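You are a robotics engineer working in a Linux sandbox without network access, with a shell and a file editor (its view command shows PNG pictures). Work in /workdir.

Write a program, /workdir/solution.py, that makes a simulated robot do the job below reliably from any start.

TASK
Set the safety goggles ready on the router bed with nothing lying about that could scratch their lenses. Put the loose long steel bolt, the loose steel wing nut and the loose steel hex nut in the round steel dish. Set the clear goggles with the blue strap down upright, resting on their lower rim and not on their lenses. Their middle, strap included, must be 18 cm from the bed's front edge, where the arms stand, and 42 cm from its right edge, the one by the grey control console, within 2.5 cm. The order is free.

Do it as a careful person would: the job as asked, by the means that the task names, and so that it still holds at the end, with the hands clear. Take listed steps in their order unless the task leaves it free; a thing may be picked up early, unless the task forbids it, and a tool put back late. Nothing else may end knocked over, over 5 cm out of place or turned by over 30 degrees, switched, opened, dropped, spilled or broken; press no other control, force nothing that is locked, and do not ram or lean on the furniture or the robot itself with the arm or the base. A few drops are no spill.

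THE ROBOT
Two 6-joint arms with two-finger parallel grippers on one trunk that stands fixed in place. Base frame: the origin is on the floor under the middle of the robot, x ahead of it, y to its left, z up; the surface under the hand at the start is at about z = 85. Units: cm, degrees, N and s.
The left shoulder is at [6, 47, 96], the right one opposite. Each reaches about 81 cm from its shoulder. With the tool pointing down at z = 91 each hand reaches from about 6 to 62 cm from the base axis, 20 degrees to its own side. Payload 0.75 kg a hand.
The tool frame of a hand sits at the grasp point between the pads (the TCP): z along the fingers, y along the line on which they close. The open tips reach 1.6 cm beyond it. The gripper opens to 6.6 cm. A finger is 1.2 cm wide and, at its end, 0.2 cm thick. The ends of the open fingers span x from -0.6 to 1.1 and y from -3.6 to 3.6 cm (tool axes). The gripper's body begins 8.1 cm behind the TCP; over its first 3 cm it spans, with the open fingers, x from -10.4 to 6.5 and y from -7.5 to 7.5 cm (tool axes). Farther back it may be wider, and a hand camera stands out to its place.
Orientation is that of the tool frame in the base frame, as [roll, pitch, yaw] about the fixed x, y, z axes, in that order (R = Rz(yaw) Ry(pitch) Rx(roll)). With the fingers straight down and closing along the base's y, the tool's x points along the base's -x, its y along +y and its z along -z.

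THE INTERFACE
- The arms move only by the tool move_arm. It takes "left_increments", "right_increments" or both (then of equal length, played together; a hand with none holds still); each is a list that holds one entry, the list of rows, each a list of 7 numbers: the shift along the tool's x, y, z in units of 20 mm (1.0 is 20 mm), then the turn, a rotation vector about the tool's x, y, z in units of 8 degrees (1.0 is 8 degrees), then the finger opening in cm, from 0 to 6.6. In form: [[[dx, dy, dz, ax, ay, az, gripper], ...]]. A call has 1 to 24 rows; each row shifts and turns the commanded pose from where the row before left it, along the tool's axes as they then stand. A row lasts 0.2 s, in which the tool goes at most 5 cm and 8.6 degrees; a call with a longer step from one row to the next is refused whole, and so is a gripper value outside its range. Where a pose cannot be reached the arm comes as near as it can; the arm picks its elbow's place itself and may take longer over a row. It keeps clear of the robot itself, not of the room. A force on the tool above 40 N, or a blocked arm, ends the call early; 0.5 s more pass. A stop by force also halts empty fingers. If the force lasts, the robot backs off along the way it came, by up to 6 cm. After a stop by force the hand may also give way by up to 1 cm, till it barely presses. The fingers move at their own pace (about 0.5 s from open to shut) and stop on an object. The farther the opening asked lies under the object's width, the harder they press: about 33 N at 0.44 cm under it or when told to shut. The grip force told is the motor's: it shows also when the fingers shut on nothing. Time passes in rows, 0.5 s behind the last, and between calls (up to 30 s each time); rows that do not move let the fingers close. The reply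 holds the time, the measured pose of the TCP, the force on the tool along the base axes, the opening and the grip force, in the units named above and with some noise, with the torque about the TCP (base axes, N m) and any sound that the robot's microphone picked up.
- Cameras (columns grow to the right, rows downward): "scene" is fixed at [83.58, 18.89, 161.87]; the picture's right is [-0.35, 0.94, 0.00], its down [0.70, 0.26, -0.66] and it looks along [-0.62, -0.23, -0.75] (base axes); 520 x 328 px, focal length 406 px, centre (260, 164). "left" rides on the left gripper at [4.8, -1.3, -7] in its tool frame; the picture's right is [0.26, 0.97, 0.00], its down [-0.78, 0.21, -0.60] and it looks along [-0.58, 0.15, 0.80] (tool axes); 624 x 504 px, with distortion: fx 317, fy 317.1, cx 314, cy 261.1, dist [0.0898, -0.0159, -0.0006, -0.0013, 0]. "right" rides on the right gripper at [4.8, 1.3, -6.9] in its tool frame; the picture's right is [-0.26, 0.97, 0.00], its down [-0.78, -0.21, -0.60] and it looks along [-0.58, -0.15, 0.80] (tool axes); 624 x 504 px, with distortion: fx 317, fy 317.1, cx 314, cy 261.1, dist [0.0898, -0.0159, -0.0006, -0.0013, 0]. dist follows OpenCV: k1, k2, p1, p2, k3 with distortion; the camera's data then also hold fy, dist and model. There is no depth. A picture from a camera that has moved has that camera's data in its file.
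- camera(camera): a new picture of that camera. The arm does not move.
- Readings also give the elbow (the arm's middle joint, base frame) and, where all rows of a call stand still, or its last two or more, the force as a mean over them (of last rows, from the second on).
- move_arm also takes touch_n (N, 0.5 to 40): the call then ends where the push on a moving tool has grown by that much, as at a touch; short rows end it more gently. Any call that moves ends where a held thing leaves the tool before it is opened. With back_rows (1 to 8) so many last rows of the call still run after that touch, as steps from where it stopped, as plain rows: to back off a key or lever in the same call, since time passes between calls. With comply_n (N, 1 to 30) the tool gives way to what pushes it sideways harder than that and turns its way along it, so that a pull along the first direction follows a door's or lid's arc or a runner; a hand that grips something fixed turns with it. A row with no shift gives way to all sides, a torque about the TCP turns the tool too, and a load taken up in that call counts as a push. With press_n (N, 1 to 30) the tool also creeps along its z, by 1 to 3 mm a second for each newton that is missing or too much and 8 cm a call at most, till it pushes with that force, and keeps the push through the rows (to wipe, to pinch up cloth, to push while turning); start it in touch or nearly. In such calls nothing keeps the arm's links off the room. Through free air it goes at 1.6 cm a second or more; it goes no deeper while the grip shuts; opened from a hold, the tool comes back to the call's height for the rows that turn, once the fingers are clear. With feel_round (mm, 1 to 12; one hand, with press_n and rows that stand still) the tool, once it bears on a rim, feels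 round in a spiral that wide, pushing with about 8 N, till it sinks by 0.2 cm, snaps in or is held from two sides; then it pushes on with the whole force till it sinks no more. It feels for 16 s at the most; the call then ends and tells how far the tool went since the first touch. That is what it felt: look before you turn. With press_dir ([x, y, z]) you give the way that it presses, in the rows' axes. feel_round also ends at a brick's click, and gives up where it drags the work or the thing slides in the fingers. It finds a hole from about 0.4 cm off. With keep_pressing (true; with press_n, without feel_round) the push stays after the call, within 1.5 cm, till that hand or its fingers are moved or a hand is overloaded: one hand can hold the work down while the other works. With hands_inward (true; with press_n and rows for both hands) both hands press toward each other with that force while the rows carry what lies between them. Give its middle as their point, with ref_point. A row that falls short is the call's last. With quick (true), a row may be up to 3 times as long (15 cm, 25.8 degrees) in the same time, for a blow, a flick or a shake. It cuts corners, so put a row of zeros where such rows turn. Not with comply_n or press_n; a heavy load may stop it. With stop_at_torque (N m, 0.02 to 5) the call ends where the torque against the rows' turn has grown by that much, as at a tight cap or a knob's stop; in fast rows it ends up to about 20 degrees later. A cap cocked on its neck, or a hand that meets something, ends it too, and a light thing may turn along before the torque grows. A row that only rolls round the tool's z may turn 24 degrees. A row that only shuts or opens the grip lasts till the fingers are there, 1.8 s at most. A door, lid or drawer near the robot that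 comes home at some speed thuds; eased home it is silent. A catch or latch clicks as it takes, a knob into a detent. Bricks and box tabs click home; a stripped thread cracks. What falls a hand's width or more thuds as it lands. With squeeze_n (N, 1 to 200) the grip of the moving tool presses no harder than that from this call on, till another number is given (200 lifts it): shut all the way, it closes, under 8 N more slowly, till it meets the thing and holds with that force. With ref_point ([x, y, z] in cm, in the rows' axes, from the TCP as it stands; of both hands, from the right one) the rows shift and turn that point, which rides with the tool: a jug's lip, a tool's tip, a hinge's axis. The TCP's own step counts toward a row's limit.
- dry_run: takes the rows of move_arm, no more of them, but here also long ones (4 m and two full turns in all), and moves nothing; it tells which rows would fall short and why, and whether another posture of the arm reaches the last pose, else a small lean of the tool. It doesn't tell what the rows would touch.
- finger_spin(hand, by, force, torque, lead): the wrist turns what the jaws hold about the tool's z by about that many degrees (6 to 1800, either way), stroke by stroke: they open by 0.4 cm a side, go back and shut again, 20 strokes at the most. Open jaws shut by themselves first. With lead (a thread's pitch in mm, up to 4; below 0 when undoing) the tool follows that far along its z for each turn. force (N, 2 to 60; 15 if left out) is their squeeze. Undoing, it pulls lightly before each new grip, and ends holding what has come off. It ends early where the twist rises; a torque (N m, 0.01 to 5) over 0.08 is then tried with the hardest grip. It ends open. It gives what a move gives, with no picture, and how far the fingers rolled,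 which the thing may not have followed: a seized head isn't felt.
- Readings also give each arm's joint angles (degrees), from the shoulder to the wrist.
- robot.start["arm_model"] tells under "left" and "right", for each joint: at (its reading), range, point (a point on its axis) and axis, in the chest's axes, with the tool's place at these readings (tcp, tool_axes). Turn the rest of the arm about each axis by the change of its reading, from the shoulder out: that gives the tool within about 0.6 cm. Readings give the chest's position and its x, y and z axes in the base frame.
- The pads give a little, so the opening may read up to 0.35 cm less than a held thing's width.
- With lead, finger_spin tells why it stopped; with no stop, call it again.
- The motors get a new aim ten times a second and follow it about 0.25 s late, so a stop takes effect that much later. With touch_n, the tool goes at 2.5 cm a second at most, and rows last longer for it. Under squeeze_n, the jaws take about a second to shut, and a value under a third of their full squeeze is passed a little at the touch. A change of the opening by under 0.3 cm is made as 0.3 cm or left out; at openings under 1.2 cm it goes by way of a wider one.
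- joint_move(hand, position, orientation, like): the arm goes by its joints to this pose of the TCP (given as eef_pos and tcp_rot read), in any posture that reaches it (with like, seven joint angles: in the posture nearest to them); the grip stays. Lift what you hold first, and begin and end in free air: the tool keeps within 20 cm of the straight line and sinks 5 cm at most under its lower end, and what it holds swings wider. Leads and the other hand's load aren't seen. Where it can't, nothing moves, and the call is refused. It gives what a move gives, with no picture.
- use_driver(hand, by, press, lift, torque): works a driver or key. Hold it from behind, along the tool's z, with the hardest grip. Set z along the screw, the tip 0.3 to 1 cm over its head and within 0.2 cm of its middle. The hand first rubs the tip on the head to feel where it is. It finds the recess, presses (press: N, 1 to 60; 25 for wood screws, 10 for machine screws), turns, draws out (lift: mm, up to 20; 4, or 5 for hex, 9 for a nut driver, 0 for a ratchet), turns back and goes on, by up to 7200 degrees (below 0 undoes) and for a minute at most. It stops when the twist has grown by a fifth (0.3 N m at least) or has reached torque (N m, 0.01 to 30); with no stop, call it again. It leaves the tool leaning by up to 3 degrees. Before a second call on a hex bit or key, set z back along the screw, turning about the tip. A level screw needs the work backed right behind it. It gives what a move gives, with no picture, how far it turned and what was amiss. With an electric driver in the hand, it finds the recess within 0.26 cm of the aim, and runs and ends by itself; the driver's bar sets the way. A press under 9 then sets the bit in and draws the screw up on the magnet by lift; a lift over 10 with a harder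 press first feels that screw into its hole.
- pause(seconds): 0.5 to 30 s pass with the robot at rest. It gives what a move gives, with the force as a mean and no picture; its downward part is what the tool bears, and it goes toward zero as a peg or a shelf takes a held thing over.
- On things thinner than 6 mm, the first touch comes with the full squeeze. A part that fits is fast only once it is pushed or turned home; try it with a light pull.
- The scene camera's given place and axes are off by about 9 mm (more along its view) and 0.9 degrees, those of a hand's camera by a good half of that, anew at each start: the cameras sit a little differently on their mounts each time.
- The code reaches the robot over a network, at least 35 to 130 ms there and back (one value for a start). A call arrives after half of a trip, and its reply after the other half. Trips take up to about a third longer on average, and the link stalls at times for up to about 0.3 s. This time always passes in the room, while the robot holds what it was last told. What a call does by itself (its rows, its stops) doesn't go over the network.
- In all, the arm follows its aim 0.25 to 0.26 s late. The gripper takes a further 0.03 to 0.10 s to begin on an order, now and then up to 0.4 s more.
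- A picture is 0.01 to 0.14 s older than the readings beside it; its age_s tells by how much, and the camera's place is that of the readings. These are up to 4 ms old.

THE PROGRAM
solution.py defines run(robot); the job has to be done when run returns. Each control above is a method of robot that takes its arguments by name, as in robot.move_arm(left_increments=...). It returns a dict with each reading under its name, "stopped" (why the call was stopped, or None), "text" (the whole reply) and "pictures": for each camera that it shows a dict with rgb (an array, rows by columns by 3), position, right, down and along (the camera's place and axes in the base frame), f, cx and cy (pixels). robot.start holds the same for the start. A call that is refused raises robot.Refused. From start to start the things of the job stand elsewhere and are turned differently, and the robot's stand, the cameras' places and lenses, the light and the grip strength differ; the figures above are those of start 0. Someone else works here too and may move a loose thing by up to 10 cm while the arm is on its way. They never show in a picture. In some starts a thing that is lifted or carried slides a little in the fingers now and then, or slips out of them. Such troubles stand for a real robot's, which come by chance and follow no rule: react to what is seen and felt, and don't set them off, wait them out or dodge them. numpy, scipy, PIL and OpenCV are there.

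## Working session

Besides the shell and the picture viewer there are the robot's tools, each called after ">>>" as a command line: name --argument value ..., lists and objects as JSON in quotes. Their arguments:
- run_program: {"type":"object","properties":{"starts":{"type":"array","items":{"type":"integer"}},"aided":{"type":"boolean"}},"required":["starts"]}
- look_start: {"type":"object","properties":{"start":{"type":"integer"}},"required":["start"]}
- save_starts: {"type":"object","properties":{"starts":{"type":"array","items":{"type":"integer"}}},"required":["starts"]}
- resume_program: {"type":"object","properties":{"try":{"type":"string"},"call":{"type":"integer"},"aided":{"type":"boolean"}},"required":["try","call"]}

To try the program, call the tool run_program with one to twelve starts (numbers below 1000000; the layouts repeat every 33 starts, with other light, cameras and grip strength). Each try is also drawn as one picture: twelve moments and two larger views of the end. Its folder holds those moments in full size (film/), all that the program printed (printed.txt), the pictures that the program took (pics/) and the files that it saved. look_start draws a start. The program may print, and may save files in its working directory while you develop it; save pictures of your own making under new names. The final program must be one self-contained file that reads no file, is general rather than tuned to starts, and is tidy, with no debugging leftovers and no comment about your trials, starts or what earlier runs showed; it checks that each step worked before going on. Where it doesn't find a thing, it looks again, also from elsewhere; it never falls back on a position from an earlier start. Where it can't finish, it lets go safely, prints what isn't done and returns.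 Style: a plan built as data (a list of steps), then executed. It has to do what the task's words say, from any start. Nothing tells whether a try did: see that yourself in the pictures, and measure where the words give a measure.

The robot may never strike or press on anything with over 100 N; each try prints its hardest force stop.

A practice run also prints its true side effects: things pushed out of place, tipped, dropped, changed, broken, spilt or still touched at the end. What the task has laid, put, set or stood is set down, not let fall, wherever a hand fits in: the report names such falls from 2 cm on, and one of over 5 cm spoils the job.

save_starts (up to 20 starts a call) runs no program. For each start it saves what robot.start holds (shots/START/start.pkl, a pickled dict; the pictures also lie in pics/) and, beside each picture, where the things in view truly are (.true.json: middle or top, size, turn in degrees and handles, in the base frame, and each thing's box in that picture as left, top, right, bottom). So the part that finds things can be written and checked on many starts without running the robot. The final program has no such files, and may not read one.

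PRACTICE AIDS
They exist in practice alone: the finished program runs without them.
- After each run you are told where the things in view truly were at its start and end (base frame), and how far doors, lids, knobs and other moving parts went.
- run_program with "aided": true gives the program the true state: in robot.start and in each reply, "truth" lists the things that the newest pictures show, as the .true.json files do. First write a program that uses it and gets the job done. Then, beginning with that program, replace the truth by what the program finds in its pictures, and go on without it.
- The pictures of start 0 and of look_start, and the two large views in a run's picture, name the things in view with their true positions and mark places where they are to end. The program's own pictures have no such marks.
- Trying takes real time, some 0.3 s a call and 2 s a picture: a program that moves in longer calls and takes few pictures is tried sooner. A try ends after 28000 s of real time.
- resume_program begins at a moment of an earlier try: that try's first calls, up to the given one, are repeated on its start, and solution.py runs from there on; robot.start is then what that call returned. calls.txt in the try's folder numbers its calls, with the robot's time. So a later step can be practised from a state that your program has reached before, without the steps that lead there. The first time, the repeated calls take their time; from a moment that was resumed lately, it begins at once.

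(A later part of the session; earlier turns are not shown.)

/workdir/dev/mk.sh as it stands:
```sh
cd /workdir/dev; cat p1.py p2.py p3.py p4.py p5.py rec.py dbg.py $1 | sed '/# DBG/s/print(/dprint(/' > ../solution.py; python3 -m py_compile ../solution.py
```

>>> run_program --starts '[330,333,336,339,342,345,348,351,354,357,360]'

```text
start 330: the program ran to its end; ended at 402 s after 283 calls; force stops 0; side effects: none; picture: runs/024_start330/film.png
truly, at the start (base frame, cm): bolt middle [26.8, 27.0, 85.9], turned -24.0 degrees; steel parts dish middle [32.2, 8.8, 87.1], turned 82.0 degrees; wing nut middle [55.4, 0.7, 86.0], turned -67.0 degrees; nut middle [40.2, 23.1, 85.4], turned 39.0 degrees; safety goggles middle [37.0, -13.0, 88.7], turned 0.0 degrees; router bed front strip top [34.8, 1.0, 85.0], turned -90.0 degrees; locating pin middle [51.0, -12.5, 87.6], turned -90.0 degrees; tool setter pad middle [52.0, -19.0, 86.8], slid to -0.0 (shut 0.0, open 0.3); locating pin middle [54.0, -12.5, 87.6], turned -90.0 degrees; tool setter middle [52.0, -19.0, 85.8], turned -90.0 degrees; wing nut middle [55.9, 17.1, 87.6], turned -90.0 degrees; pin block middle [55.5, -12.5, 86.0], turned -90.0 degrees; locating pin middle [57.0, -12.5, 87.6], turned -90.0 degrees; engraving router bit middle [53.8, -25.5, 87.3], turned -90.0 degrees; hold-down clamp middle [56.1, 17.1, 86.0], turned 91.0 degrees; clamp bolt middle [55.9, 17.1, 86.3], turned -90.0 degrees
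truly, at the end (base frame, cm): bolt middle [30.2, 6.9, 87.2], turned -46.0 degrees; steel parts dish middle [32.2, 8.8, 87.1], turned 82.0 degrees; wing nut middle [35.3, 7.0, 87.4], turned -53.0 degrees; nut middle [32.1, 11.6, 86.8], turned 5.0 degrees; safety goggles middle [39.7, -30.1, 88.7], turned 5.0 degrees; router bed front strip top [34.8, 1.0, 85.0], turned -90.0 degrees; down jog key middle [51.6, -50.8, 90.3], slid to -0.0 (shut 0.0, open 0.3); program dial middle [53.5, -56.5, 90.9], turned to 180.0 degrees (shut 0.0, open 180.0); power switch middle [53.5, -65.5, 90.9], turned to 0.0 degrees (shut 0.0, open 90.0); forward jog key middle [52.0, -45.3, 90.3], slid to -0.0 (shut 0.0, open 0.3); right jog key middle [54.5, -48.0, 90.3], slid to -0.0 (shut 0.0, open 0.3); up jog key middle [57.2, -50.8, 90.3], slid to -0.0 (shut 0.0, open 0.3); left jog key middle [54.5, -42.6, 90.3], slid to -0.0 (shut 0.0, open 0.3); back jog key middle [57.0, -45.3, 90.3], slid to -0.0 (shut 0.0, open 0.3); pause key middle [60.8, -57.2, 90.3], slid to -0.0 (shut 0.0, open 0.3); home key middle [59.9, -45.3, 90.3], slid to -0.0 (shut 0.0, open 0.3)
truly, parts that move: tool setter pad slides from 0 (shut) to 3 (open) mm: -0 at the start, -0 to -0 on the way, -0 at the end; program dial turns from 0 (shut) to 180 (open) degrees: 180 at the start, 180 to 180 on the way, 180 at the end; emergency stop button slides from 0 (shut) to 8 (open) mm: 0 at the start, 0 to 0 on the way, 0 at the end; down jog key slides from 0 (shut) to 3 (open) mm: -0 at the start, -0 to -0 on the way, -0 at the end; pause key slides from 0 (shut) to 3 (open) mm: -0 at the start, -0 to -0 on the way, -0 at the end; up jog key slides from 0 (shut) to 3 (open) mm: -0 at the start, -0 to -0 on the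 way, -0 at the end; right jog key slides from 0 (shut) to 3 (open) mm: -0 at the start, -0 to -0 on the way, -0 at the end; start key slides from 0 (shut) to 3 (open) mm: -0 at the start, -0 to -0 on the way, -0 at the end
calibrated on 926 matches, to 0.33 px
put the bolt in the dish: the left arm stopped: stopped in row 6 (left hand): the held thing left the tool; the commanded pose is now the measured one
set the goggles on their mark: the right arm stopped: stopped in row 12 (right hand): the held thing left the tool; the commanded pose is now the measured one
all done

start 333: the program ran to its end; ended at 308 s after 220 calls; force stops 0; side effects: none; picture: runs/024_start333/film.png
truly, at the start (base frame, cm): bolt middle [42.6, 33.2, 85.9], turned 133.0 degrees; steel parts dish middle [39.2, 12.5, 87.1], turned -3.0 degrees; wing nut middle [59.3, 5.2, 86.0], turned -120.0 degrees; nut middle [36.1, 32.8, 85.4], turned -139.0 degrees; safety goggles middle [38.4, -6.9, 88.7], turned 89.0 degrees; router bed front strip top [39.8, 6.0, 85.0], turned -90.0 degrees; locating pin middle [56.0, -7.5, 87.6], turned -90.0 degrees; tool setter pad middle [57.0, -14.0, 86.8], slid to -0.0 (shut 0.0, open 0.3); tool setter middle [57.0, -14.0, 85.8], turned -90.0 degrees; locating pin middle [59.0, -7.5, 87.6], turned -90.0 degrees; engraving router bit middle [58.8, -20.5, 87.3], turned -90.0 degrees; pin block middle [60.5, -7.5, 86.0], turned -90.0 degrees; locating pin middle [62.0, -7.5, 87.6], turned -90.0 degrees; bit rack middle [60.2, -20.5, 86.0], turned -90.0 degrees; ball-nose router bit middle [61.6, -20.5, 87.3], turned -90.0 degrees; wing nut middle [60.9, 22.1, 87.6], turned -90.0 degrees
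truly, at the end (base frame, cm): bolt middle [37.3, 13.1, 87.3], turned 91.0 degrees; steel parts dish middle [39.2, 12.5, 87.1], turned -3.0 degrees; wing nut middle [41.6, 11.5, 87.4], turned -125.0 degrees; nut middle [40.8, 15.1, 86.8], turned -138.0 degrees; safety goggles middle [44.8, -25.2, 88.7], turned 90.0 degrees; router bed front strip top [39.8, 6.0, 85.0], turned -90.0 degrees; program dial middle [58.5, -51.5, 90.9], turned to 180.0 degrees (shut 0.0, open 180.0); power switch middle [58.5, -60.5, 90.9], turned to 0.0 degrees (shut 0.0, open 90.0); down jog key middle [56.6, -45.8, 90.3], slid to -0.0 (shut 0.0, open 0.3); forward jog key middle [57.0, -40.3, 90.3], slid to -0.0 (shut 0.0, open 0.3); right jog key middle [59.5, -43.0, 90.3], slid to -0.0 (shut 0.0, open 0.3); up jog key middle [62.2, -45.8, 90.3], slid to -0.0 (shut 0.0, open 0.3); left jog key middle [59.5, -37.6, 90.3], slid to -0.0 (shut 0.0, open 0.3); back jog key middle [62.0, -40.3, 90.3], slid to -0.0 (shut 0.0, open 0.3); pause key middle [65.8, -52.2, 90.3], slid to -0.0 (shut 0.0, open 0.3); emergency stop button middle [67.2, -60.5, 92.0], slid to 0.0 (shut 0.0, open 0.8)
truly, parts that move: tool setter pad slides from 0 (shut) to 3 (open) mm: -0 at the start, -0 to -0 on the way, -0 at the end; emergency stop button slides from 0 (shut) to 8 (open) mm: 0 at the start, 0 to 0 on the way, 0 at the end; down jog key slides from 0 (shut) to 3 (open) mm: -0 at the start, -0 to -0 on the way, -0 at the end; pause key slides from 0 (shut) to 3 (open) mm: -0 at the start, -0 to -0 on the way, -0 at the end; forward jog key slides from 0 (shut) to 3 (open) mm: -0 at the start, -0 to -0 on the way, -0 at the end; left jog key slides from 0 (shut) to 3 (open) mm: -0 at the start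, -0 to -0 on the way, -0 at the end; right jog key slides from 0 (shut) to 3 (open) mm: -0 at the start, -0 to -0 on the way, -0 at the end; back jog key slides from 0 (shut) to 3 (open) mm: -0 at the start, -0 to -0 on the way, -0 at the end
calibrated on 1045 matches, to 0.43 px
all done

start 336: the program ran to its end; ended at 356 s after 247 calls; force stops 0; side effects: none; picture: runs/024_start336/film.png
truly, at the start (base frame, cm): bolt middle [27.9, 17.7, 85.9], turned -91.0 degrees; steel parts dish middle [33.9, 4.3, 87.1], turned 1.0 degrees; wing nut middle [46.7, 8.6, 86.0], turned 140.0 degrees; nut middle [47.1, 26.7, 85.4], turned 102.0 degrees; safety goggles middle [37.0, -13.0, 88.7], turned 0.0 degrees; router bed front strip top [34.8, 1.0, 85.0], turned -90.0 degrees; locating pin middle [51.0, -12.5, 87.6], turned -90.0 degrees; locating pin middle [54.0, -12.5, 87.6], turned -90.0 degrees; tool setter pad middle [52.0, -19.0, 86.8], slid to -0.0 (shut 0.0, open 0.3); tool setter middle [52.0, -19.0, 85.8], turned -90.0 degrees; pin block middle [55.5, -12.5, 86.0], turned -90.0 degrees; locating pin middle [57.0, -12.5, 87.6], turned -90.0 degrees; wing nut middle [55.9, 17.1, 87.6], turned -90.0 degrees; engraving router bit middle [53.8, -25.5, 87.3], turned -90.0 degrees; hold-down clamp middle [56.1, 17.1, 86.0], turned 91.0 degrees; clamp bolt middle [55.9, 17.1, 86.3], turned -90.0 degrees
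truly, at the end (base frame, cm): bolt middle [36.8, 3.9, 87.3], turned -99.0 degrees; steel parts dish middle [33.9, 4.3, 87.1], turned 1.0 degrees; wing nut middle [31.5, 2.7, 87.4], turned 123.0 degrees; nut middle [33.8, 7.3, 86.8], turned 73.0 degrees; safety goggles middle [39.8, -30.0, 88.7], turned 0.0 degrees; router bed front strip top [34.8, 1.0, 85.0], turned -90.0 degrees; down jog key middle [51.6, -50.8, 90.3], slid to -0.0 (shut 0.0, open 0.3); program dial middle [53.5, -56.5, 90.9], turned to 180.0 degrees (shut 0.0, open 180.0); forward jog key middle [52.0, -45.3, 90.3], slid to -0.0 (shut 0.0, open 0.3); power switch middle [53.5, -65.5, 90.9], turned to 0.0 degrees (shut 0.0, open 90.0); right jog key middle [54.5, -48.0, 90.3], slid to -0.0 (shut 0.0, open 0.3); up jog key middle [57.2, -50.8, 90.3], slid to -0.0 (shut 0.0, open 0.3); back jog key middle [57.0, -45.3, 90.3], slid to -0.0 (shut 0.0, open 0.3); pause key middle [60.8, -57.2, 90.3], slid to -0.0 (shut 0.0, open 0.3); home key middle [59.9, -45.3, 90.3], slid to -0.0 (shut 0.0, open 0.3); emergency stop button middle [62.2, -65.5, 92.0], slid to 0.0 (shut 0.0, open 0.8)
truly, parts that move: tool setter pad slides from 0 (shut) to 3 (open) mm: -0 at the start, -0 to -0 on the way, -0 at the end; pause key slides from 0 (shut) to 3 (open) mm: -0 at the start, -0 to -0 on the way, -0 at the end; up jog key slides from 0 (shut) to 3 (open) mm: -0 at the start, -0 to -0 on the way, -0 at the end; start key slides from 0 (shut) to 3 (open) mm: -0 at the start, -0 to -0 on the way, -0 at the end; back jog key slides from 0 (shut) to 3 (open) mm: -0 at the start, -0 to -0 on the way, -0 at the end; left jog key slides from 0 (shut) to 3 (open) mm: -0 at the start, -0 to -0 on the way, -0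 at the end; program dial turns from 0 (shut) to 180 (open) degrees: 180 at the start, 180 to 180 on the way, 180 at the end; emergency stop button slides from 0 (shut) to 8 (open) mm: 0 at the start, 0 to 0 on the way, 0 at the end
calibrated on 1286 matches, to 0.30 px
put the bolt in the dish: the left arm stopped: stopped in row 6 (left hand): the held thing left the tool; the commanded pose is now the measured one
all done

start 339: the program ran to its end; ended at 335 s after 235 calls; force stops 0; side effects: none; picture: runs/024_start339/film.png
truly, at the start (base frame, cm): bolt middle [42.2, 31.1, 85.9], turned -170.0 degrees; steel parts dish middle [36.2, 17.0, 87.1], turned -80.0 degrees; wing nut middle [52.9, 0.2, 86.0], turned -147.0 degrees; nut middle [35.6, 31.3, 85.4], turned 118.0 degrees; safety goggles middle [37.0, -8.0, 88.7], turned 0.0 degrees; router bed front strip top [34.8, 6.0, 85.0], turned -90.0 degrees; wing nut middle [55.9, 22.1, 87.6], turned -90.0 degrees; hold-down clamp middle [56.1, 22.1, 86.0], turned 91.0 degrees; clamp bolt middle [55.9, 22.1, 86.3], turned -90.0 degrees; locating pin middle [51.0, -7.5, 87.6], turned -90.0 degrees; tool setter pad middle [52.0, -14.0, 86.8], slid to -0.0 (shut 0.0, open 0.3); tool setter middle [52.0, -14.0, 85.8], turned -90.0 degrees; locating pin middle [54.0, -7.5, 87.6], turned -90.0 degrees; engraving router bit middle [53.8, -20.5, 87.3], turned -90.0 degrees; pin block middle [55.5, -7.5, 86.0], turned -90.0 degrees; locating pin middle [57.0, -7.5, 87.6], turned -90.0 degrees
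truly, at the end (base frame, cm): bolt middle [37.1, 19.8, 87.3], turned 157.0 degrees; steel parts dish middle [36.2, 17.0, 87.1], turned -80.0 degrees; wing nut middle [38.8, 15.4, 87.4], turned -178.0 degrees; nut middle [33.6, 15.7, 86.8], turned 99.0 degrees; safety goggles middle [40.1, -25.3, 88.7], turned -2.0 degrees; router bed front strip top [34.8, 6.0, 85.0], turned -90.0 degrees; power switch middle [53.5, -60.5, 90.9], turned to 0.0 degrees (shut 0.0, open 90.0); program dial middle [53.5, -51.5, 90.9], turned to 180.0 degrees (shut 0.0, open 180.0); down jog key middle [51.6, -45.8, 90.3], slid to -0.0 (shut 0.0, open 0.3); forward jog key middle [52.0, -40.3, 90.3], slid to -0.0 (shut 0.0, open 0.3); right jog key middle [54.5, -43.0, 90.3], slid to -0.0 (shut 0.0, open 0.3); up jog key middle [57.2, -45.8, 90.3], slid to -0.0 (shut 0.0, open 0.3); pause key middle [60.8, -52.2, 90.3], slid to -0.0 (shut 0.0, open 0.3); emergency stop button middle [62.2, -60.5, 92.0], slid to 0.0 (shut 0.0, open 0.8); left jog key middle [54.5, -37.6, 90.3], slid to -0.0 (shut 0.0, open 0.3); back jog key middle [57.0, -40.3, 90.3], slid to -0.0 (shut 0.0, open 0.3)
truly, parts that move: tool setter pad slides from 0 (shut) to 3 (open) mm: -0 at the start, -0 to -0 on the way, -0 at the end; power switch turns from 0 (shut) to 90 (open) degrees: 0 at the start, 0 to 0 on the way, 0 at the end; emergency stop button slides from 0 (shut) to 8 (open) mm: 0 at the start, 0 to 0 on the way, 0 at the end; program dial turns from 0 (shut) to 180 (open) degrees: 180 at the start, 180 to 180 on the way, 180 at the end; down jog key slides from 0 (shut) to 3 (open) mm: -0 at the start, -0 to -0 on the way, -0 at the end; up jog key slides from 0 (shut) to 3 (open) mm: -0 at the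 start, -0 to -0 on the way, -0 at the end; right jog key slides from 0 (shut) to 3 (open) mm: -0 at the start, -0 to -0 on the way, -0 at the end; forward jog key slides from 0 (shut) to 3 (open) mm: -0 at the start, -0 to -0 on the way, -0 at the end
calibrated on 1208 matches, to 0.30 px
put the wing nut in the dish: the last look did not show the wing nut in the expected place
all done

start 342: the program ran to its end; ended at 303 s after 223 calls; force stops 0; side effects: none; picture: runs/024_start342/film.png
truly, at the start (base frame, cm): bolt middle [36.9, 33.5, 85.9], turned 156.0 degrees; steel parts dish middle [40.6, 6.3, 87.1], turned 66.0 degrees; wing nut middle [54.4, 7.1, 86.0], turned -21.0 degrees; nut middle [46.1, 24.2, 85.4], turned 74.0 degrees; safety goggles middle [37.0, -13.0, 88.7], turned 0.0 degrees; router bed front strip top [34.8, 1.0, 85.0], turned -90.0 degrees; locating pin middle [51.0, -12.5, 87.6], turned -90.0 degrees; locating pin middle [54.0, -12.5, 87.6], turned -90.0 degrees; tool setter pad middle [52.0, -19.0, 86.8], slid to -0.0 (shut 0.0, open 0.3); wing nut middle [55.9, 17.1, 87.6], turned -90.0 degrees; tool setter middle [52.0, -19.0, 85.8], turned -90.0 degrees; hold-down clamp middle [56.1, 17.1, 86.0], turned 91.0 degrees; clamp bolt middle [55.9, 17.1, 86.3], turned -90.0 degrees; pin block middle [55.5, -12.5, 86.0], turned -90.0 degrees; locating pin middle [57.0, -12.5, 87.6], turned -90.0 degrees; engraving router bit middle [53.8, -25.5, 87.3], turned -90.0 degrees
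truly, at the end (base frame, cm): bolt middle [41.6, 8.1, 87.3], turned 133.0 degrees; steel parts dish middle [40.6, 6.2, 87.1], turned 66.0 degrees; wing nut middle [40.7, 3.3, 87.4], turned -44.0 degrees; nut middle [37.7, 6.4, 86.8], turned 81.0 degrees; safety goggles middle [39.6, -30.0, 88.7], turned 3.0 degrees; router bed front strip top [34.8, 1.0, 85.0], turned -90.0 degrees; down jog key middle [51.6, -50.8, 90.3], slid to -0.0 (shut 0.0, open 0.3); program dial middle [53.5, -56.5, 90.9], turned to 180.0 degrees (shut 0.0, open 180.0); forward jog key middle [52.0, -45.3, 90.3], slid to -0.0 (shut 0.0, open 0.3); power switch middle [53.5, -65.5, 90.9], turned to 0.0 degrees (shut 0.0, open 90.0); right jog key middle [54.5, -48.0, 90.3], slid to -0.0 (shut 0.0, open 0.3); up jog key middle [57.2, -50.8, 90.3], slid to -0.0 (shut 0.0, open 0.3); back jog key middle [57.0, -45.3, 90.3], slid to -0.0 (shut 0.0, open 0.3); pause key middle [60.8, -57.2, 90.3], slid to -0.0 (shut 0.0, open 0.3); home key middle [59.9, -45.3, 90.3], slid to -0.0 (shut 0.0, open 0.3); emergency stop button middle [62.2, -65.5, 92.0], slid to 0.0 (shut 0.0, open 0.8)
truly, parts that move: tool setter pad slides from 0 (shut) to 3 (open) mm: -0 at the start, -0 to -0 on the way, -0 at the end; emergency stop button slides from 0 (shut) to 8 (open) mm: 0 at the start, 0 to 0 on the way, 0 at the end; pause key slides from 0 (shut) to 3 (open) mm: -0 at the start, -0 to -0 on the way, -0 at the end; up jog key slides from 0 (shut) to 3 (open) mm: -0 at the start, -0 to -0 on the way, -0 at the end; right jog key slides from 0 (shut) to 3 (open) mm: -0 at the start, -0 to -0 on the way, -0 at the end; start key slides from 0 (shut) to 3 (open) mm: -0 at the start, -0 to -0 on the way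, -0 at the end; forward jog key slides from 0 (shut) to 3 (open) mm: -0 at the start, -0 to -0 on the way, -0 at the end; back jog key slides from 0 (shut) to 3 (open) mm: -0 at the start, -0 to -0 on the way, -0 at the end
calibrated on 1315 matches, to 0.44 px
all done

start 345: the program ran to its end; ended at 315 s after 228 calls; force stops 0; side effects: none; picture: runs/024_start345/film.png
truly, at the start (base frame, cm): bolt middle [27.4, 11.2, 85.9], turned 140.0 degrees; steel parts dish middle [41.1, 0.5, 87.1], turned -3.0 degrees; wing nut middle [52.1, -6.8, 86.0], turned 146.0 degrees; nut middle [40.9, 11.1, 85.4], turned -24.0 degrees; safety goggles middle [37.0, -18.0, 88.7], turned 0.0 degrees; router bed front strip top [34.8, -4.0, 85.0], turned -90.0 degrees; locating pin middle [51.0, -17.5, 87.6], turned -90.0 degrees; tool setter pad middle [52.0, -24.0, 86.8], slid to -0.0 (shut 0.0, open 0.3); locating pin middle [54.0, -17.5, 87.6], turned -90.0 degrees; tool setter middle [52.0, -24.0, 85.8], turned -90.0 degrees; wing nut middle [55.9, 12.1, 87.6], turned -90.0 degrees; hold-down clamp middle [56.1, 12.1, 86.0], turned 91.0 degrees; clamp bolt middle [55.9, 12.1, 86.3], turned -90.0 degrees; locating pin middle [57.0, -17.5, 87.6], turned -90.0 degrees; pin block middle [55.5, -17.5, 86.0], turned -90.0 degrees; engraving router bit middle [53.8, -30.5, 87.3], turned -90.0 degrees
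truly, at the end (base frame, cm): bolt middle [43.4, 2.5, 87.3], turned 134.0 degrees; steel parts dish middle [41.1, 0.5, 87.1], turned -3.0 degrees; wing nut middle [41.2, -2.6, 87.4], turned 170.0 degrees; nut middle [37.9, 0.3, 86.8], turned -42.0 degrees; safety goggles middle [40.0, -35.0, 88.7], turned 1.0 degrees; router bed front strip top [34.8, -4.0, 85.0], turned -90.0 degrees; down jog key middle [51.6, -55.8, 90.3], slid to -0.0 (shut 0.0, open 0.3); forward jog key middle [52.0, -50.3, 90.3], slid to -0.0 (shut 0.0, open 0.3); program dial middle [53.5, -61.5, 90.9], turned to 180.0 degrees (shut 0.0, open 180.0); right jog key middle [54.5, -53.0, 90.3], slid to -0.0 (shut 0.0, open 0.3); left jog key middle [54.5, -47.6, 90.3], slid to -0.0 (shut 0.0, open 0.3); up jog key middle [57.2, -55.8, 90.3], slid to -0.0 (shut 0.0, open 0.3); power switch middle [53.5, -70.5, 90.9], turned to 0.0 degrees (shut 0.0, open 90.0); back jog key middle [57.0, -50.3, 90.3], slid to -0.0 (shut 0.0, open 0.3); home key middle [59.9, -50.3, 90.3], slid to -0.0 (shut 0.0, open 0.3); pause key middle [60.8, -62.2, 90.3], slid to -0.0 (shut 0.0, open 0.3)
truly, parts that move: tool setter pad slides from 0 (shut) to 3 (open) mm: -0 at the start, -0 to -0 on the way, -0 at the end; down jog key slides from 0 (shut) to 3 (open) mm: -0 at the start, -0 to -0 on the way, -0 at the end; pause key slides from 0 (shut) to 3 (open) mm: -0 at the start, -0 to -0 on the way, -0 at the end; up jog key slides from 0 (shut) to 3 (open) mm: -0 at the start, -0 to -0 on the way, -0 at the end; right jog key slides from 0 (shut) to 3 (open) mm: -0 at the start, -0 to -0 on the way, -0 at the end; forward jog key slides from 0 (shut) to 3 (open) mm: -0 at the start, -0 to -0 on the way,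 -0 at the end; start key slides from 0 (shut) to 3 (open) mm: -0 at the start, -0 to -0 on the way, -0 at the end; back jog key slides from 0 (shut) to 3 (open) mm: -0 at the start, -0 to -0 on the way, -0 at the end
calibrated on 943 matches, to 0.34 px
all done

start 348: the program ran to its end; ended at 326 s after 216 calls; force stops 0; side effects: none; picture: runs/024_start348/film.png
truly, at the start (base frame, cm): bolt middle [33.5, 29.4, 85.9], turned 86.0 degrees; steel parts dish middle [27.8, 10.2, 87.1], turned 89.0 degrees; wing nut middle [53.1, 11.2, 86.0], turned -108.0 degrees; nut middle [43.5, 23.5, 85.4], turned -44.0 degrees; safety goggles middle [32.1, -7.9, 88.7], turned 0.0 degrees; router bed front strip top [34.8, 6.0, 85.0], turned -90.0 degrees; locating pin middle [51.0, -7.5, 87.6], turned -90.0 degrees; wing nut middle [55.9, 22.1, 87.6], turned -90.0 degrees; tool setter pad middle [52.0, -14.0, 86.8], slid to -0.0 (shut 0.0, open 0.3); locating pin middle [54.0, -7.5, 87.6], turned -90.0 degrees; hold-down clamp middle [56.1, 22.1, 86.0], turned 91.0 degrees; tool setter middle [52.0, -14.0, 85.8], turned -90.0 degrees; clamp bolt middle [55.9, 22.1, 86.3], turned -90.0 degrees; pin block middle [55.5, -7.5, 86.0], turned -90.0 degrees; locating pin middle [57.0, -7.5, 87.6], turned -90.0 degrees; engraving router bit middle [53.8, -20.5, 87.3], turned -90.0 degrees
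truly, at the end (base frame, cm): bolt middle [29.2, 9.3, 87.3], turned 74.0 degrees; steel parts dish middle [27.8, 10.2, 87.1], turned 89.0 degrees; wing nut middle [26.2, 12.8, 87.4], turned -146.0 degrees; nut middle [25.3, 8.7, 86.8], turned -106.0 degrees; safety goggles middle [40.0, -25.1, 88.7], turned 1.0 degrees; router bed front strip top [34.8, 6.0, 85.0], turned -90.0 degrees; power switch middle [53.5, -60.5, 90.9], turned to 0.0 degrees (shut 0.0, open 90.0); program dial middle [53.5, -51.5, 90.9], turned to 180.0 degrees (shut 0.0, open 180.0); down jog key middle [51.6, -45.8, 90.3], slid to -0.0 (shut 0.0, open 0.3); up jog key middle [57.2, -45.8, 90.3], slid to -0.0 (shut 0.0, open 0.3); pause key middle [60.8, -52.2, 90.3], slid to -0.0 (shut 0.0, open 0.3); emergency stop button middle [62.2, -60.5, 92.0], slid to 0.0 (shut 0.0, open 0.8); start key middle [64.0, -52.2, 90.3], slid to -0.0 (shut 0.0, open 0.3); collet spanner middle [57.3, -29.8, 85.2], turned 0.0 degrees; wing nut middle [55.9, 22.1, 87.6], turned -90.0 degrees
truly, parts that move: tool setter pad slides from 0 (shut) to 3 (open) mm: -0 at the start, -0 to -0 on the way, -0 at the end; emergency stop button slides from 0 (shut) to 8 (open) mm: 0 at the start, 0 to 0 on the way, 0 at the end; program dial turns from 0 (shut) to 180 (open) degrees: 180 at the start, 180 to 180 on the way, 180 at the end; down jog key slides from 0 (shut) to 3 (open) mm: -0 at the start, -0 to -0 on the way, -0 at the end; pause key slides from 0 (shut) to 3 (open) mm: -0 at the start, -0 to -0 on the way, -0 at the end; power switch turns from 0 (shut) to 90 (open) degrees: 0 at the start, 0 to 0 on the way, 0 at the end; right jog key slides from 0 (shut) to 3 (open) mm: -0 at the start, -0 to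 -0 on the way, -0 at the end; forward jog key slides from 0 (shut) to 3 (open) mm: -0 at the start, -0 to -0 on the way, -0 at the end
calibrated on 1025 matches, to 0.28 px
all done

start 351: the program ran to its end; ended at 379 s after 273 calls; force stops 0; side effects: none; picture: runs/024_start351/film.png
truly, at the start (base frame, cm): bolt middle [36.3, 31.0, 85.9], turned -151.0 degrees; steel parts dish middle [29.4, 14.4, 87.1], turned 92.0 degrees; wing nut middle [50.8, 3.5, 86.0], turned -62.0 degrees; nut middle [40.3, 21.7, 85.4], turned 17.0 degrees; safety goggles middle [37.0, -8.0, 88.7], turned 0.0 degrees; router bed front strip top [34.8, 6.0, 85.0], turned -90.0 degrees; locating pin middle [51.0, -7.5, 87.6], turned -90.0 degrees; locating pin middle [54.0, -7.5, 87.6], turned -90.0 degrees; tool setter pad middle [52.0, -14.0, 86.8], slid to -0.0 (shut 0.0, open 0.3); tool setter middle [52.0, -14.0, 85.8], turned -90.0 degrees; pin block middle [55.5, -7.5, 86.0], turned -90.0 degrees; locating pin middle [57.0, -7.5, 87.6], turned -90.0 degrees; engraving router bit middle [53.8, -20.5, 87.3], turned -90.0 degrees; wing nut middle [55.9, 22.1, 87.6], turned -90.0 degrees; hold-down clamp middle [56.1, 22.1, 86.0], turned 91.0 degrees; bit rack middle [55.2, -20.5, 86.0], turned -90.0 degrees
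truly, at the end (base frame, cm): bolt middle [29.0, 12.8, 87.3], turned 163.0 degrees; steel parts dish middle [29.4, 14.4, 87.1], turned 93.0 degrees; wing nut middle [31.9, 15.9, 87.4], turned -57.0 degrees; nut middle [28.0, 16.8, 86.8], turned 48.0 degrees; safety goggles middle [39.6, -25.2, 88.7], turned 4.0 degrees; router bed front strip top [34.8, 6.0, 85.0], turned -90.0 degrees; program dial middle [53.5, -51.5, 90.9], turned to 180.0 degrees (shut 0.0, open 180.0); power switch middle [53.5, -60.5, 90.9], turned to 0.0 degrees (shut 0.0, open 90.0); down jog key middle [51.6, -45.8, 90.3], slid to -0.0 (shut 0.0, open 0.3); forward jog key middle [52.0, -40.3, 90.3], slid to -0.0 (shut 0.0, open 0.3); right jog key middle [54.5, -43.0, 90.3], slid to -0.0 (shut 0.0, open 0.3); up jog key middle [57.2, -45.8, 90.3], slid to -0.0 (shut 0.0, open 0.3); pause key middle [60.8, -52.2, 90.3], slid to -0.0 (shut 0.0, open 0.3); left jog key middle [54.5, -37.6, 90.3], slid to -0.0 (shut 0.0, open 0.3); emergency stop button middle [62.2, -60.5, 92.0], slid to 0.0 (shut 0.0, open 0.8); home key middle [59.9, -40.3, 90.3], slid to -0.0 (shut 0.0, open 0.3)
truly, parts that move: tool setter pad slides from 0 (shut) to 3 (open) mm: -0 at the start, -0 to -0 on the way, -0 at the end; emergency stop button slides from 0 (shut) to 8 (open) mm: 0 at the start, 0 to 0 on the way, 0 at the end; down jog key slides from 0 (shut) to 3 (open) mm: -0 at the start, -0 to -0 on the way, -0 at the end; pause key slides from 0 (shut) to 3 (open) mm: -0 at the start, -0 to -0 on the way, -0 at the end; start key slides from 0 (shut) to 3 (open) mm: -0 at the start, -0 to -0 on the way, -0 at the end; up jog key slides from 0 (shut) to 3 (open) mm: -0 at the start, -0 to -0 on the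 way, -0 at the end; right jog key slides from 0 (shut) to 3 (open) mm: -0 at the start, -0 to -0 on the way, -0 at the end; forward jog key slides from 0 (shut) to 3 (open) mm: -0 at the start, -0 to -0 on the way, -0 at the end
calibrated on 1373 matches, to 0.46 px
put the bolt in the dish: the left arm stopped: stopped in row 6 (left hand): the held thing left the tool; the commanded pose is now the measured one
put the bolt in the dish: the last look did not show the bolt in the expected place
all done

start 354: the program ran to its end; ended at 313 s after 219 calls; force stops 0; side effects: none; picture: runs/024_start354/film.png
truly, at the start (base frame, cm): bolt middle [34.1, 14.6, 85.9], turned -69.0 degrees; steel parts dish middle [35.5, -4.0, 87.1], turned -81.0 degrees; wing nut middle [48.2, 3.8, 86.0], turned -140.0 degrees; nut middle [42.9, 26.4, 85.4], turned 69.0 degrees; safety goggles middle [37.4, -26.2, 88.7], turned 89.0 degrees; router bed front strip top [34.8, -9.0, 85.0], turned -90.0 degrees; locating pin middle [51.0, -22.5, 87.6], turned -90.0 degrees; locating pin middle [54.0, -22.5, 87.6], turned -90.0 degrees; tool setter pad middle [52.0, -29.0, 86.8], slid to -0.0 (shut 0.0, open 0.3); tool setter middle [52.0, -29.0, 85.8], turned -90.0 degrees; locating pin middle [57.0, -22.5, 87.6], turned -90.0 degrees; pin block middle [55.5, -22.5, 86.0], turned -90.0 degrees; engraving router bit middle [53.8, -35.5, 87.3], turned -90.0 degrees; locating pin middle [60.0, -22.5, 87.6], turned -90.0 degrees; bit rack middle [55.2, -35.5, 86.0], turned -90.0 degrees; ball-nose router bit middle [56.6, -35.5, 87.3], turned -90.0 degrees
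truly, at the end (base frame, cm): bolt middle [34.2, -6.5, 87.3], turned -23.0 degrees; steel parts dish middle [35.5, -4.0, 87.1], turned -80.0 degrees; wing nut middle [35.3, -1.1, 87.4], turned -151.0 degrees; nut middle [38.5, -4.1, 86.8], turned 54.0 degrees; safety goggles middle [40.0, -40.2, 88.7], turned 90.0 degrees; router bed front strip top [34.8, -9.0, 85.0], turned -90.0 degrees; down jog key middle [51.6, -60.8, 90.3], slid to -0.0 (shut 0.0, open 0.3); forward jog key middle [52.0, -55.3, 90.3], slid to -0.0 (shut 0.0, open 0.3); right jog key middle [54.5, -58.0, 90.3], slid to -0.0 (shut 0.0, open 0.3); left jog key middle [54.5, -52.6, 90.3], slid to -0.0 (shut 0.0, open 0.3); program dial middle [53.5, -66.5, 90.9], turned to 180.0 degrees (shut 0.0, open 180.0); back jog key middle [57.0, -55.3, 90.3], slid to -0.0 (shut 0.0, open 0.3); up jog key middle [57.2, -60.8, 90.3], slid to -0.0 (shut 0.0, open 0.3); home key middle [59.9, -55.3, 90.3], slid to -0.0 (shut 0.0, open 0.3); power switch middle [53.5, -75.5, 90.9], turned to 0.0 degrees (shut 0.0, open 90.0); pause key middle [60.8, -67.2, 90.3], slid to -0.0 (shut 0.0, open 0.3)
truly, parts that move: tool setter pad slides from 0 (shut) to 3 (open) mm: -0 at the start, -0 to -0 on the way, -0 at the end; program dial turns from 0 (shut) to 180 (open) degrees: 180 at the start, 180 to 180 on the way, 180 at the end; emergency stop button slides from 0 (shut) to 8 (open) mm: 0 at the start, 0 to 0 on the way, 0 at the end; right jog key slides from 0 (shut) to 3 (open) mm: -0 at the start, -0 to -0 on the way, -0 at the end; forward jog key slides from 0 (shut) to 3 (open) mm: -0 at the start, -0 to -0 on the way, -0 at the end; up jog key slides from 0 (shut) to 3 (open) mm: -0 at the start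, -0 to -0 on the way, -0 at the end; pause key slides from 0 (shut) to 3 (open) mm: -0 at the start, -0 to -0 on the way, -0 at the end; back jog key slides from 0 (shut) to 3 (open) mm: -0 at the start, -0 to -0 on the way, -0 at the end
calibrated on 978 matches, to 0.35 px
all done

start 357: the program ran to its end; ended at 308 s after 210 calls; force stops 0; side effects: none; picture: runs/024_start357/film.png
truly, at the start (base frame, cm): bolt middle [34.9, 35.3, 85.9], turned 155.0 degrees; steel parts dish middle [32.0, 15.8, 87.1], turned 176.0 degrees; wing nut middle [53.4, 11.3, 86.0], turned -3.0 degrees; nut middle [46.1, 25.4, 85.4], turned 111.0 degrees; safety goggles middle [37.0, -13.0, 88.7], turned 0.0 degrees; router bed front strip top [34.8, 1.0, 85.0], turned -90.0 degrees; locating pin middle [51.0, -12.5, 87.6], turned -90.0 degrees; locating pin middle [54.0, -12.5, 87.6], turned -90.0 degrees; tool setter pad middle [52.0, -19.0, 86.8], slid to -0.0 (shut 0.0, open 0.3); tool setter middle [52.0, -19.0, 85.8], turned -90.0 degrees; pin block middle [55.5, -12.5, 86.0], turned -90.0 degrees; locating pin middle [57.0, -12.5, 87.6], turned -90.0 degrees; locating pin middle [60.0, -12.5, 87.6], turned -90.0 degrees; engraving router bit middle [53.8, -25.5, 87.3], turned -90.0 degrees; wing nut middle [55.9, 17.1, 87.6], turned -90.0 degrees; hold-down clamp middle [56.1, 17.1, 86.0], turned 91.0 degrees
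truly, at the end (base frame, cm): bolt middle [30.5, 14.8, 87.3], turned 140.0 degrees; steel parts dish middle [32.0, 15.8, 87.1], turned 176.0 degrees; wing nut middle [32.0, 18.8, 87.4], turned 2.0 degrees; nut middle [35.0, 15.7, 86.8], turned 72.0 degrees; safety goggles middle [39.9, -30.1, 88.7], turned 2.0 degrees; router bed front strip top [34.8, 1.0, 85.0], turned -90.0 degrees; down jog key middle [51.6, -50.8, 90.3], slid to -0.0 (shut 0.0, open 0.3); program dial middle [53.5, -56.5, 90.9], turned to 180.0 degrees (shut 0.0, open 180.0); power switch middle [53.5, -65.5, 90.9], turned to 0.0 degrees (shut 0.0, open 90.0); forward jog key middle [52.0, -45.3, 90.3], slid to -0.0 (shut 0.0, open 0.3); right jog key middle [54.5, -48.0, 90.3], slid to -0.0 (shut 0.0, open 0.3); up jog key middle [57.2, -50.8, 90.3], slid to -0.0 (shut 0.0, open 0.3); back jog key middle [57.0, -45.3, 90.3], slid to -0.0 (shut 0.0, open 0.3); pause key middle [60.8, -57.2, 90.3], slid to -0.0 (shut 0.0, open 0.3); home key middle [59.9, -45.3, 90.3], slid to -0.0 (shut 0.0, open 0.3); emergency stop button middle [62.2, -65.5, 92.0], slid to 0.0 (shut 0.0, open 0.8)
truly, parts that move: tool setter pad slides from 0 (shut) to 3 (open) mm: -0 at the start, -0 to -0 on the way, -0 at the end; pause key slides from 0 (shut) to 3 (open) mm: -0 at the start, -0 to -0 on the way, -0 at the end; up jog key slides from 0 (shut) to 3 (open) mm: -0 at the start, -0 to -0 on the way, -0 at the end; right jog key slides from 0 (shut) to 3 (open) mm: -0 at the start, -0 to -0 on the way, -0 at the end; start key slides from 0 (shut) to 3 (open) mm: -0 at the start, -0 to -0 on the way, -0 at the end; back jog key slides from 0 (shut) to 3 (open) mm: -0 at the start, -0 to -0 on the way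, -0 at the end; left jog key slides from 0 (shut) to 3 (open) mm: -0 at the start, -0 to -0 on the way, -0 at the end; home key slides from 0 (shut) to 3 (open) mm: -0 at the start, -0 to -0 on the way, -0 at the end
calibrated on 1311 matches, to 0.27 px
all done

start 360: the program ran to its end; ended at 373 s after 253 calls; force stops 0; side effects: none; picture: runs/024_start360/film.png
truly, at the start (base frame, cm): bolt middle [40.5, 30.5, 85.9], turned -145.0 degrees; steel parts dish middle [37.7, 6.5, 87.1], turned 67.0 degrees; wing nut middle [53.7, -7.7, 86.0], turned -176.0 degrees; nut middle [39.9, 19.6, 85.4], turned -58.0 degrees; safety goggles middle [37.0, -13.0, 88.7], turned 0.0 degrees; router bed front strip top [34.8, 1.0, 85.0], turned -90.0 degrees; locating pin middle [51.0, -12.5, 87.6], turned -90.0 degrees; wing nut middle [55.9, 17.1, 87.6], turned -90.0 degrees; hold-down clamp middle [56.1, 17.1, 86.0], turned 91.0 degrees; clamp bolt middle [55.9, 17.1, 86.3], turned -90.0 degrees; locating pin middle [54.0, -12.5, 87.6], turned -90.0 degrees; tool setter pad middle [52.0, -19.0, 86.8], slid to -0.0 (shut 0.0, open 0.3); tool setter middle [52.0, -19.0, 85.8], turned -90.0 degrees; pin block middle [55.5, -12.5, 86.0], turned -90.0 degrees; locating pin middle [57.0, -12.5, 87.6], turned -90.0 degrees; engraving router bit middle [53.8, -25.5, 87.3], turned -90.0 degrees
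truly, at the end (base frame, cm): bolt middle [36.0, 5.6, 87.3], turned 141.0 degrees; steel parts dish middle [37.7, 6.5, 87.1], turned 67.0 degrees; wing nut middle [40.7, 8.4, 87.4], turned -140.0 degrees; nut middle [37.8, 9.4, 86.8], turned -52.0 degrees; safety goggles middle [39.9, -29.9, 88.7], turned 2.0 degrees; router bed front strip top [34.8, 1.0, 85.0], turned -90.0 degrees; down jog key middle [51.6, -50.8, 90.3], slid to -0.0 (shut 0.0, open 0.3); program dial middle [53.5, -56.5, 90.9], turned to 180.0 degrees (shut 0.0, open 180.0); power switch middle [53.5, -65.5, 90.9], turned to 0.0 degrees (shut 0.0, open 90.0); forward jog key middle [52.0, -45.3, 90.3], slid to -0.0 (shut 0.0, open 0.3); right jog key middle [54.5, -48.0, 90.3], slid to -0.0 (shut 0.0, open 0.3); up jog key middle [57.2, -50.8, 90.3], slid to -0.0 (shut 0.0, open 0.3); left jog key middle [54.5, -42.6, 90.3], slid to -0.0 (shut 0.0, open 0.3); back jog key middle [57.0, -45.3, 90.3], slid to -0.0 (shut 0.0, open 0.3); pause key middle [60.8, -57.2, 90.3], slid to -0.0 (shut 0.0, open 0.3); home key middle [59.9, -45.3, 90.3], slid to -0.0 (shut 0.0, open 0.3)
truly, parts that move: tool setter pad slides from 0 (shut) to 3 (open) mm: -0 at the start, -0 to -0 on the way, -0 at the end; emergency stop button slides from 0 (shut) to 8 (open) mm: 0 at the start, 0 to 0 on the way, 0 at the end; down jog key slides from 0 (shut) to 3 (open) mm: -0 at the start, -0 to -0 on the way, -0 at the end; pause key slides from 0 (shut) to 3 (open) mm: -0 at the start, -0 to -0 on the way, -0 at the end; up jog key slides from 0 (shut) to 3 (open) mm: -0 at the start, -0 to -0 on the way, -0 at the end; right jog key slides from 0 (shut) to 3 (open) mm: -0 at the start, -0 to -0 on the way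, -0 at the end; forward jog key slides from 0 (shut) to 3 (open) mm: -0 at the start, -0 to -0 on the way, -0 at the end; program dial turns from 0 (shut) to 180 (open) degrees: 180 at the start, 180 to 180 on the way, 180 at the end
calibrated on 1279 matches, to 0.30 px
put the wing nut in the dish: the fingers do not hold the wing nut
all done
```

```bash
cd /workdir; cp solution.py dev/final_v2.py; cat runs/00[89]*/printed.txt runs/01[0-6]*/printed.txt | grep -E "left the tool|do not hold" | cut -c1-75 | sort | uniq -c; sh dev/mk.sh
```

```text
      3 put the bolt in the dish: the fingers do not hold the bolt
      1 put the bolt in the dish: the left arm stopped: stopped in row 2 (left hand
      1 put the bolt in the dish: the left arm stopped: stopped in row 4 (left hand
      2 put the bolt in the dish: the left arm stopped: stopped in row 6 (left hand
      2 put the bolt in the dish: the left arm stopped: stopped in row 7 (left hand
      2 put the bolt in the dish: the left arm stopped: stopped in row 8 (left hand
      1 put the bolt in the dish: the left arm stopped: stopped in row 9 (left hand
      3 put the hex nut in the dish: the fingers do not hold the hex nut
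      1 put the hex nut in the dish: the left arm stopped: stopped in row 5 (left h
      1 put the hex nut in the dish: the left arm stopped: stopped in row 6 (left h
      1 put the wing nut in the dish: the left arm stopped: stopped in row 8 (left 
      1 set the goggles on their mark: the right arm stopped: stopped in row 3 (rig
```

>>> run_program --starts '[330,336,351]' --aided true

```text
start 330: the program ran to its end; ended at 299 s after 221 calls; force stops 0; side effects: none; picture: runs/025_start330/film.png
truly, at the start (base frame, cm): bolt middle [26.8, 27.0, 85.9], turned -24.0 degrees; steel parts dish middle [32.2, 8.8, 87.1], turned 82.0 degrees; wing nut middle [55.4, 0.7, 86.0], turned -67.0 degrees; nut middle [40.2, 23.1, 85.4], turned 39.0 degrees; safety goggles middle [37.0, -13.0, 88.7], turned 0.0 degrees; router bed front strip top [34.8, 1.0, 85.0], turned -90.0 degrees; locating pin middle [51.0, -12.5, 87.6], turned -90.0 degrees; tool setter pad middle [52.0, -19.0, 86.8], slid to -0.0 (shut 0.0, open 0.3); locating pin middle [54.0, -12.5, 87.6], turned -90.0 degrees; tool setter middle [52.0, -19.0, 85.8], turned -90.0 degrees; wing nut middle [55.9, 17.1, 87.6], turned -90.0 degrees; pin block middle [55.5, -12.5, 86.0], turned -90.0 degrees; locating pin middle [57.0, -12.5, 87.6], turned -90.0 degrees; engraving router bit middle [53.8, -25.5, 87.3], turned -90.0 degrees; hold-down clamp middle [56.1, 17.1, 86.0], turned 91.0 degrees; clamp bolt middle [55.9, 17.1, 86.3], turned -90.0 degrees
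truly, at the end (base frame, cm): bolt middle [31.2, 6.1, 87.3], turned -23.0 degrees; steel parts dish middle [32.2, 8.8, 87.1], turned 82.0 degrees; wing nut middle [35.4, 8.7, 87.4], turned -53.0 degrees; nut middle [30.9, 11.3, 86.8], turned 18.0 degrees; safety goggles middle [39.6, -30.1, 88.7], turned 3.0 degrees; router bed front strip top [34.8, 1.0, 85.0], turned -90.0 degrees; down jog key middle [51.6, -50.8, 90.3], slid to -0.0 (shut 0.0, open 0.3); program dial middle [53.5, -56.5, 90.9], turned to 180.0 degrees (shut 0.0, open 180.0); power switch middle [53.5, -65.5, 90.9], turned to 0.0 degrees (shut 0.0, open 90.0); forward jog key middle [52.0, -45.3, 90.3], slid to -0.0 (shut 0.0, open 0.3); right jog key middle [54.5, -48.0, 90.3], slid to -0.0 (shut 0.0, open 0.3); up jog key middle [57.2, -50.8, 90.3], slid to -0.0 (shut 0.0, open 0.3); left jog key middle [54.5, -42.6, 90.3], slid to -0.0 (shut 0.0, open 0.3); back jog key middle [57.0, -45.3, 90.3], slid to -0.0 (shut 0.0, open 0.3); pause key middle [60.8, -57.2, 90.3], slid to -0.0 (shut 0.0, open 0.3); home key middle [59.9, -45.3, 90.3], slid to -0.0 (shut 0.0, open 0.3)
truly, parts that move: tool setter pad slides from 0 (shut) to 3 (open) mm: -0 at the start, -0 to -0 on the way, -0 at the end; program dial turns from 0 (shut) to 180 (open) degrees: 180 at the start, 180 to 180 on the way, 180 at the end; emergency stop button slides from 0 (shut) to 8 (open) mm: 0 at the start, 0 to 0 on the way, 0 at the end; down jog key slides from 0 (shut) to 3 (open) mm: -0 at the start, -0 to -0 on the way, -0 at the end; pause key slides from 0 (shut) to 3 (open) mm: -0 at the start, -0 to -0 on the way, -0 at the end; up jog key slides from 0 (shut) to 3 (open) mm: -0 at the start, -0 to -0 on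 the way, -0 at the end; right jog key slides from 0 (shut) to 3 (open) mm: -0 at the start, -0 to -0 on the way, -0 at the end; start key slides from 0 (shut) to 3 (open) mm: -0 at the start, -0 to -0 on the way, -0 at the end
calibrated on 955 matches, to 0.33 px
all done

start 336: the program ran to its end; ended at 345 s after 248 calls; force stops 0; side effects: none; picture: runs/025_start336/film.png
truly, at the start (base frame, cm): bolt middle [27.9, 17.7, 85.9], turned -91.0 degrees; steel parts dish middle [33.9, 4.3, 87.1], turned 1.0 degrees; wing nut middle [46.7, 8.6, 86.0], turned 140.0 degrees; nut middle [47.1, 26.7, 85.4], turned 102.0 degrees; safety goggles middle [37.0, -13.0, 88.7], turned 0.0 degrees; router bed front strip top [34.8, 1.0, 85.0], turned -90.0 degrees; locating pin middle [51.0, -12.5, 87.6], turned -90.0 degrees; locating pin middle [54.0, -12.5, 87.6], turned -90.0 degrees; tool setter pad middle [52.0, -19.0, 86.8], slid to -0.0 (shut 0.0, open 0.3); tool setter middle [52.0, -19.0, 85.8], turned -90.0 degrees; pin block middle [55.5, -12.5, 86.0], turned -90.0 degrees; locating pin middle [57.0, -12.5, 87.6], turned -90.0 degrees; wing nut middle [55.9, 17.1, 87.6], turned -90.0 degrees; engraving router bit middle [53.8, -25.5, 87.3], turned -90.0 degrees; hold-down clamp middle [56.1, 17.1, 86.0], turned 91.0 degrees; clamp bolt middle [55.9, 17.1, 86.3], turned -90.0 degrees
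truly, at the end (base frame, cm): bolt middle [35.0, 4.9, 87.0], turned -85.0 degrees; steel parts dish middle [33.9, 4.3, 87.1], turned 1.0 degrees; wing nut middle [31.3, 2.7, 87.4], turned 123.0 degrees; nut middle [32.5, 6.9, 86.8], turned 128.0 degrees; safety goggles middle [40.1, -30.0, 88.7], turned -1.0 degrees; router bed front strip top [34.8, 1.0, 85.0], turned -90.0 degrees; down jog key middle [51.6, -50.8, 90.3], slid to -0.0 (shut 0.0, open 0.3); program dial middle [53.5, -56.5, 90.9], turned to 180.0 degrees (shut 0.0, open 180.0); forward jog key middle [52.0, -45.3, 90.3], slid to -0.0 (shut 0.0, open 0.3); power switch middle [53.5, -65.5, 90.9], turned to 0.0 degrees (shut 0.0, open 90.0); right jog key middle [54.5, -48.0, 90.3], slid to -0.0 (shut 0.0, open 0.3); up jog key middle [57.2, -50.8, 90.3], slid to -0.0 (shut 0.0, open 0.3); back jog key middle [57.0, -45.3, 90.3], slid to -0.0 (shut 0.0, open 0.3); pause key middle [60.8, -57.2, 90.3], slid to -0.0 (shut 0.0, open 0.3); home key middle [59.9, -45.3, 90.3], slid to -0.0 (shut 0.0, open 0.3); emergency stop button middle [62.2, -65.5, 92.0], slid to 0.0 (shut 0.0, open 0.8)
truly, parts that move: tool setter pad slides from 0 (shut) to 3 (open) mm: -0 at the start, -0 to -0 on the way, -0 at the end; pause key slides from 0 (shut) to 3 (open) mm: -0 at the start, -0 to -0 on the way, -0 at the end; up jog key slides from 0 (shut) to 3 (open) mm: -0 at the start, -0 to -0 on the way, -0 at the end; start key slides from 0 (shut) to 3 (open) mm: -0 at the start, -0 to -0 on the way, -0 at the end; back jog key slides from 0 (shut) to 3 (open) mm: -0 at the start, -0 to -0 on the way, -0 at the end; left jog key slides from 0 (shut) to 3 (open) mm: -0 at the start, -0 to -0 on the way, -0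 at the end; program dial turns from 0 (shut) to 180 (open) degrees: 180 at the start, 180 to 180 on the way, 180 at the end; emergency stop button slides from 0 (shut) to 8 (open) mm: 0 at the start, 0 to 0 on the way, 0 at the end
calibrated on 1381 matches, to 0.28 px
put the bolt in the dish: the left arm stopped: stopped in row 1 (left hand): the held thing left the tool; the commanded pose is now the measured one
all done

start 351: the program ran to its end; ended at 339 s after 250 calls; force stops 0; side effects: none; picture: runs/025_start351/film.png
truly, at the start (base frame, cm): bolt middle [36.3, 31.0, 85.9], turned -151.0 degrees; steel parts dish middle [29.4, 14.4, 87.1], turned 92.0 degrees; wing nut middle [50.8, 3.5, 86.0], turned -62.0 degrees; nut middle [40.3, 21.7, 85.4], turned 17.0 degrees; safety goggles middle [37.0, -8.0, 88.7], turned 0.0 degrees; router bed front strip top [34.8, 6.0, 85.0], turned -90.0 degrees; locating pin middle [51.0, -7.5, 87.6], turned -90.0 degrees; locating pin middle [54.0, -7.5, 87.6], turned -90.0 degrees; tool setter pad middle [52.0, -14.0, 86.8], slid to -0.0 (shut 0.0, open 0.3); tool setter middle [52.0, -14.0, 85.8], turned -90.0 degrees; pin block middle [55.5, -7.5, 86.0], turned -90.0 degrees; locating pin middle [57.0, -7.5, 87.6], turned -90.0 degrees; engraving router bit middle [53.8, -20.5, 87.3], turned -90.0 degrees; wing nut middle [55.9, 22.1, 87.6], turned -90.0 degrees; hold-down clamp middle [56.1, 22.1, 86.0], turned 91.0 degrees; bit rack middle [55.2, -20.5, 86.0], turned -90.0 degrees
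truly, at the end (base frame, cm): bolt middle [27.5, 12.1, 87.3], turned 139.0 degrees; steel parts dish middle [29.4, 14.4, 87.1], turned 93.0 degrees; wing nut middle [31.8, 15.8, 87.4], turned -57.0 degrees; nut middle [28.0, 16.8, 86.8], turned 29.0 degrees; safety goggles middle [39.5, -25.0, 88.7], turned 4.0 degrees; router bed front strip top [34.8, 6.0, 85.0], turned -90.0 degrees; program dial middle [53.5, -51.5, 90.9], turned to 180.0 degrees (shut 0.0, open 180.0); power switch middle [53.5, -60.5, 90.9], turned to 0.0 degrees (shut 0.0, open 90.0); down jog key middle [51.6, -45.8, 90.3], slid to -0.0 (shut 0.0, open 0.3); forward jog key middle [52.0, -40.3, 90.3], slid to -0.0 (shut 0.0, open 0.3); right jog key middle [54.5, -43.0, 90.3], slid to -0.0 (shut 0.0, open 0.3); up jog key middle [57.2, -45.8, 90.3], slid to -0.0 (shut 0.0, open 0.3); pause key middle [60.8, -52.2, 90.3], slid to -0.0 (shut 0.0, open 0.3); left jog key middle [54.5, -37.6, 90.3], slid to -0.0 (shut 0.0, open 0.3); emergency stop button middle [62.2, -60.5, 92.0], slid to 0.0 (shut 0.0, open 0.8); back jog key middle [57.0, -40.3, 90.3], slid to -0.0 (shut 0.0, open 0.3)
truly, parts that move: tool setter pad slides from 0 (shut) to 3 (open) mm: -0 at the start, -0 to -0 on the way, -0 at the end; emergency stop button slides from 0 (shut) to 8 (open) mm: 0 at the start, 0 to 0 on the way, 0 at the end; down jog key slides from 0 (shut) to 3 (open) mm: -0 at the start, -0 to -0 on the way, -0 at the end; pause key slides from 0 (shut) to 3 (open) mm: -0 at the start, -0 to -0 on the way, -0 at the end; start key slides from 0 (shut) to 3 (open) mm: -0 at the start, -0 to -0 on the way, -0 at the end; up jog key slides from 0 (shut) to 3 (open) mm: -0 at the start, -0 to -0 on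 the way, -0 at the end; right jog key slides from 0 (shut) to 3 (open) mm: -0 at the start, -0 to -0 on the way, -0 at the end; forward jog key slides from 0 (shut) to 3 (open) mm: -0 at the start, -0 to -0 on the way, -0 at the end
calibrated on 1278 matches, to 0.45 px
put the bolt in the dish: the fingers do not hold the bolt
all done
```

```bash
cd /workdir; cp dev/final_v2.py solution.py; md5sum solution.py
```

```text
ffd8bc603665b3b44d8dbac1962a5c2e  solution.py
```

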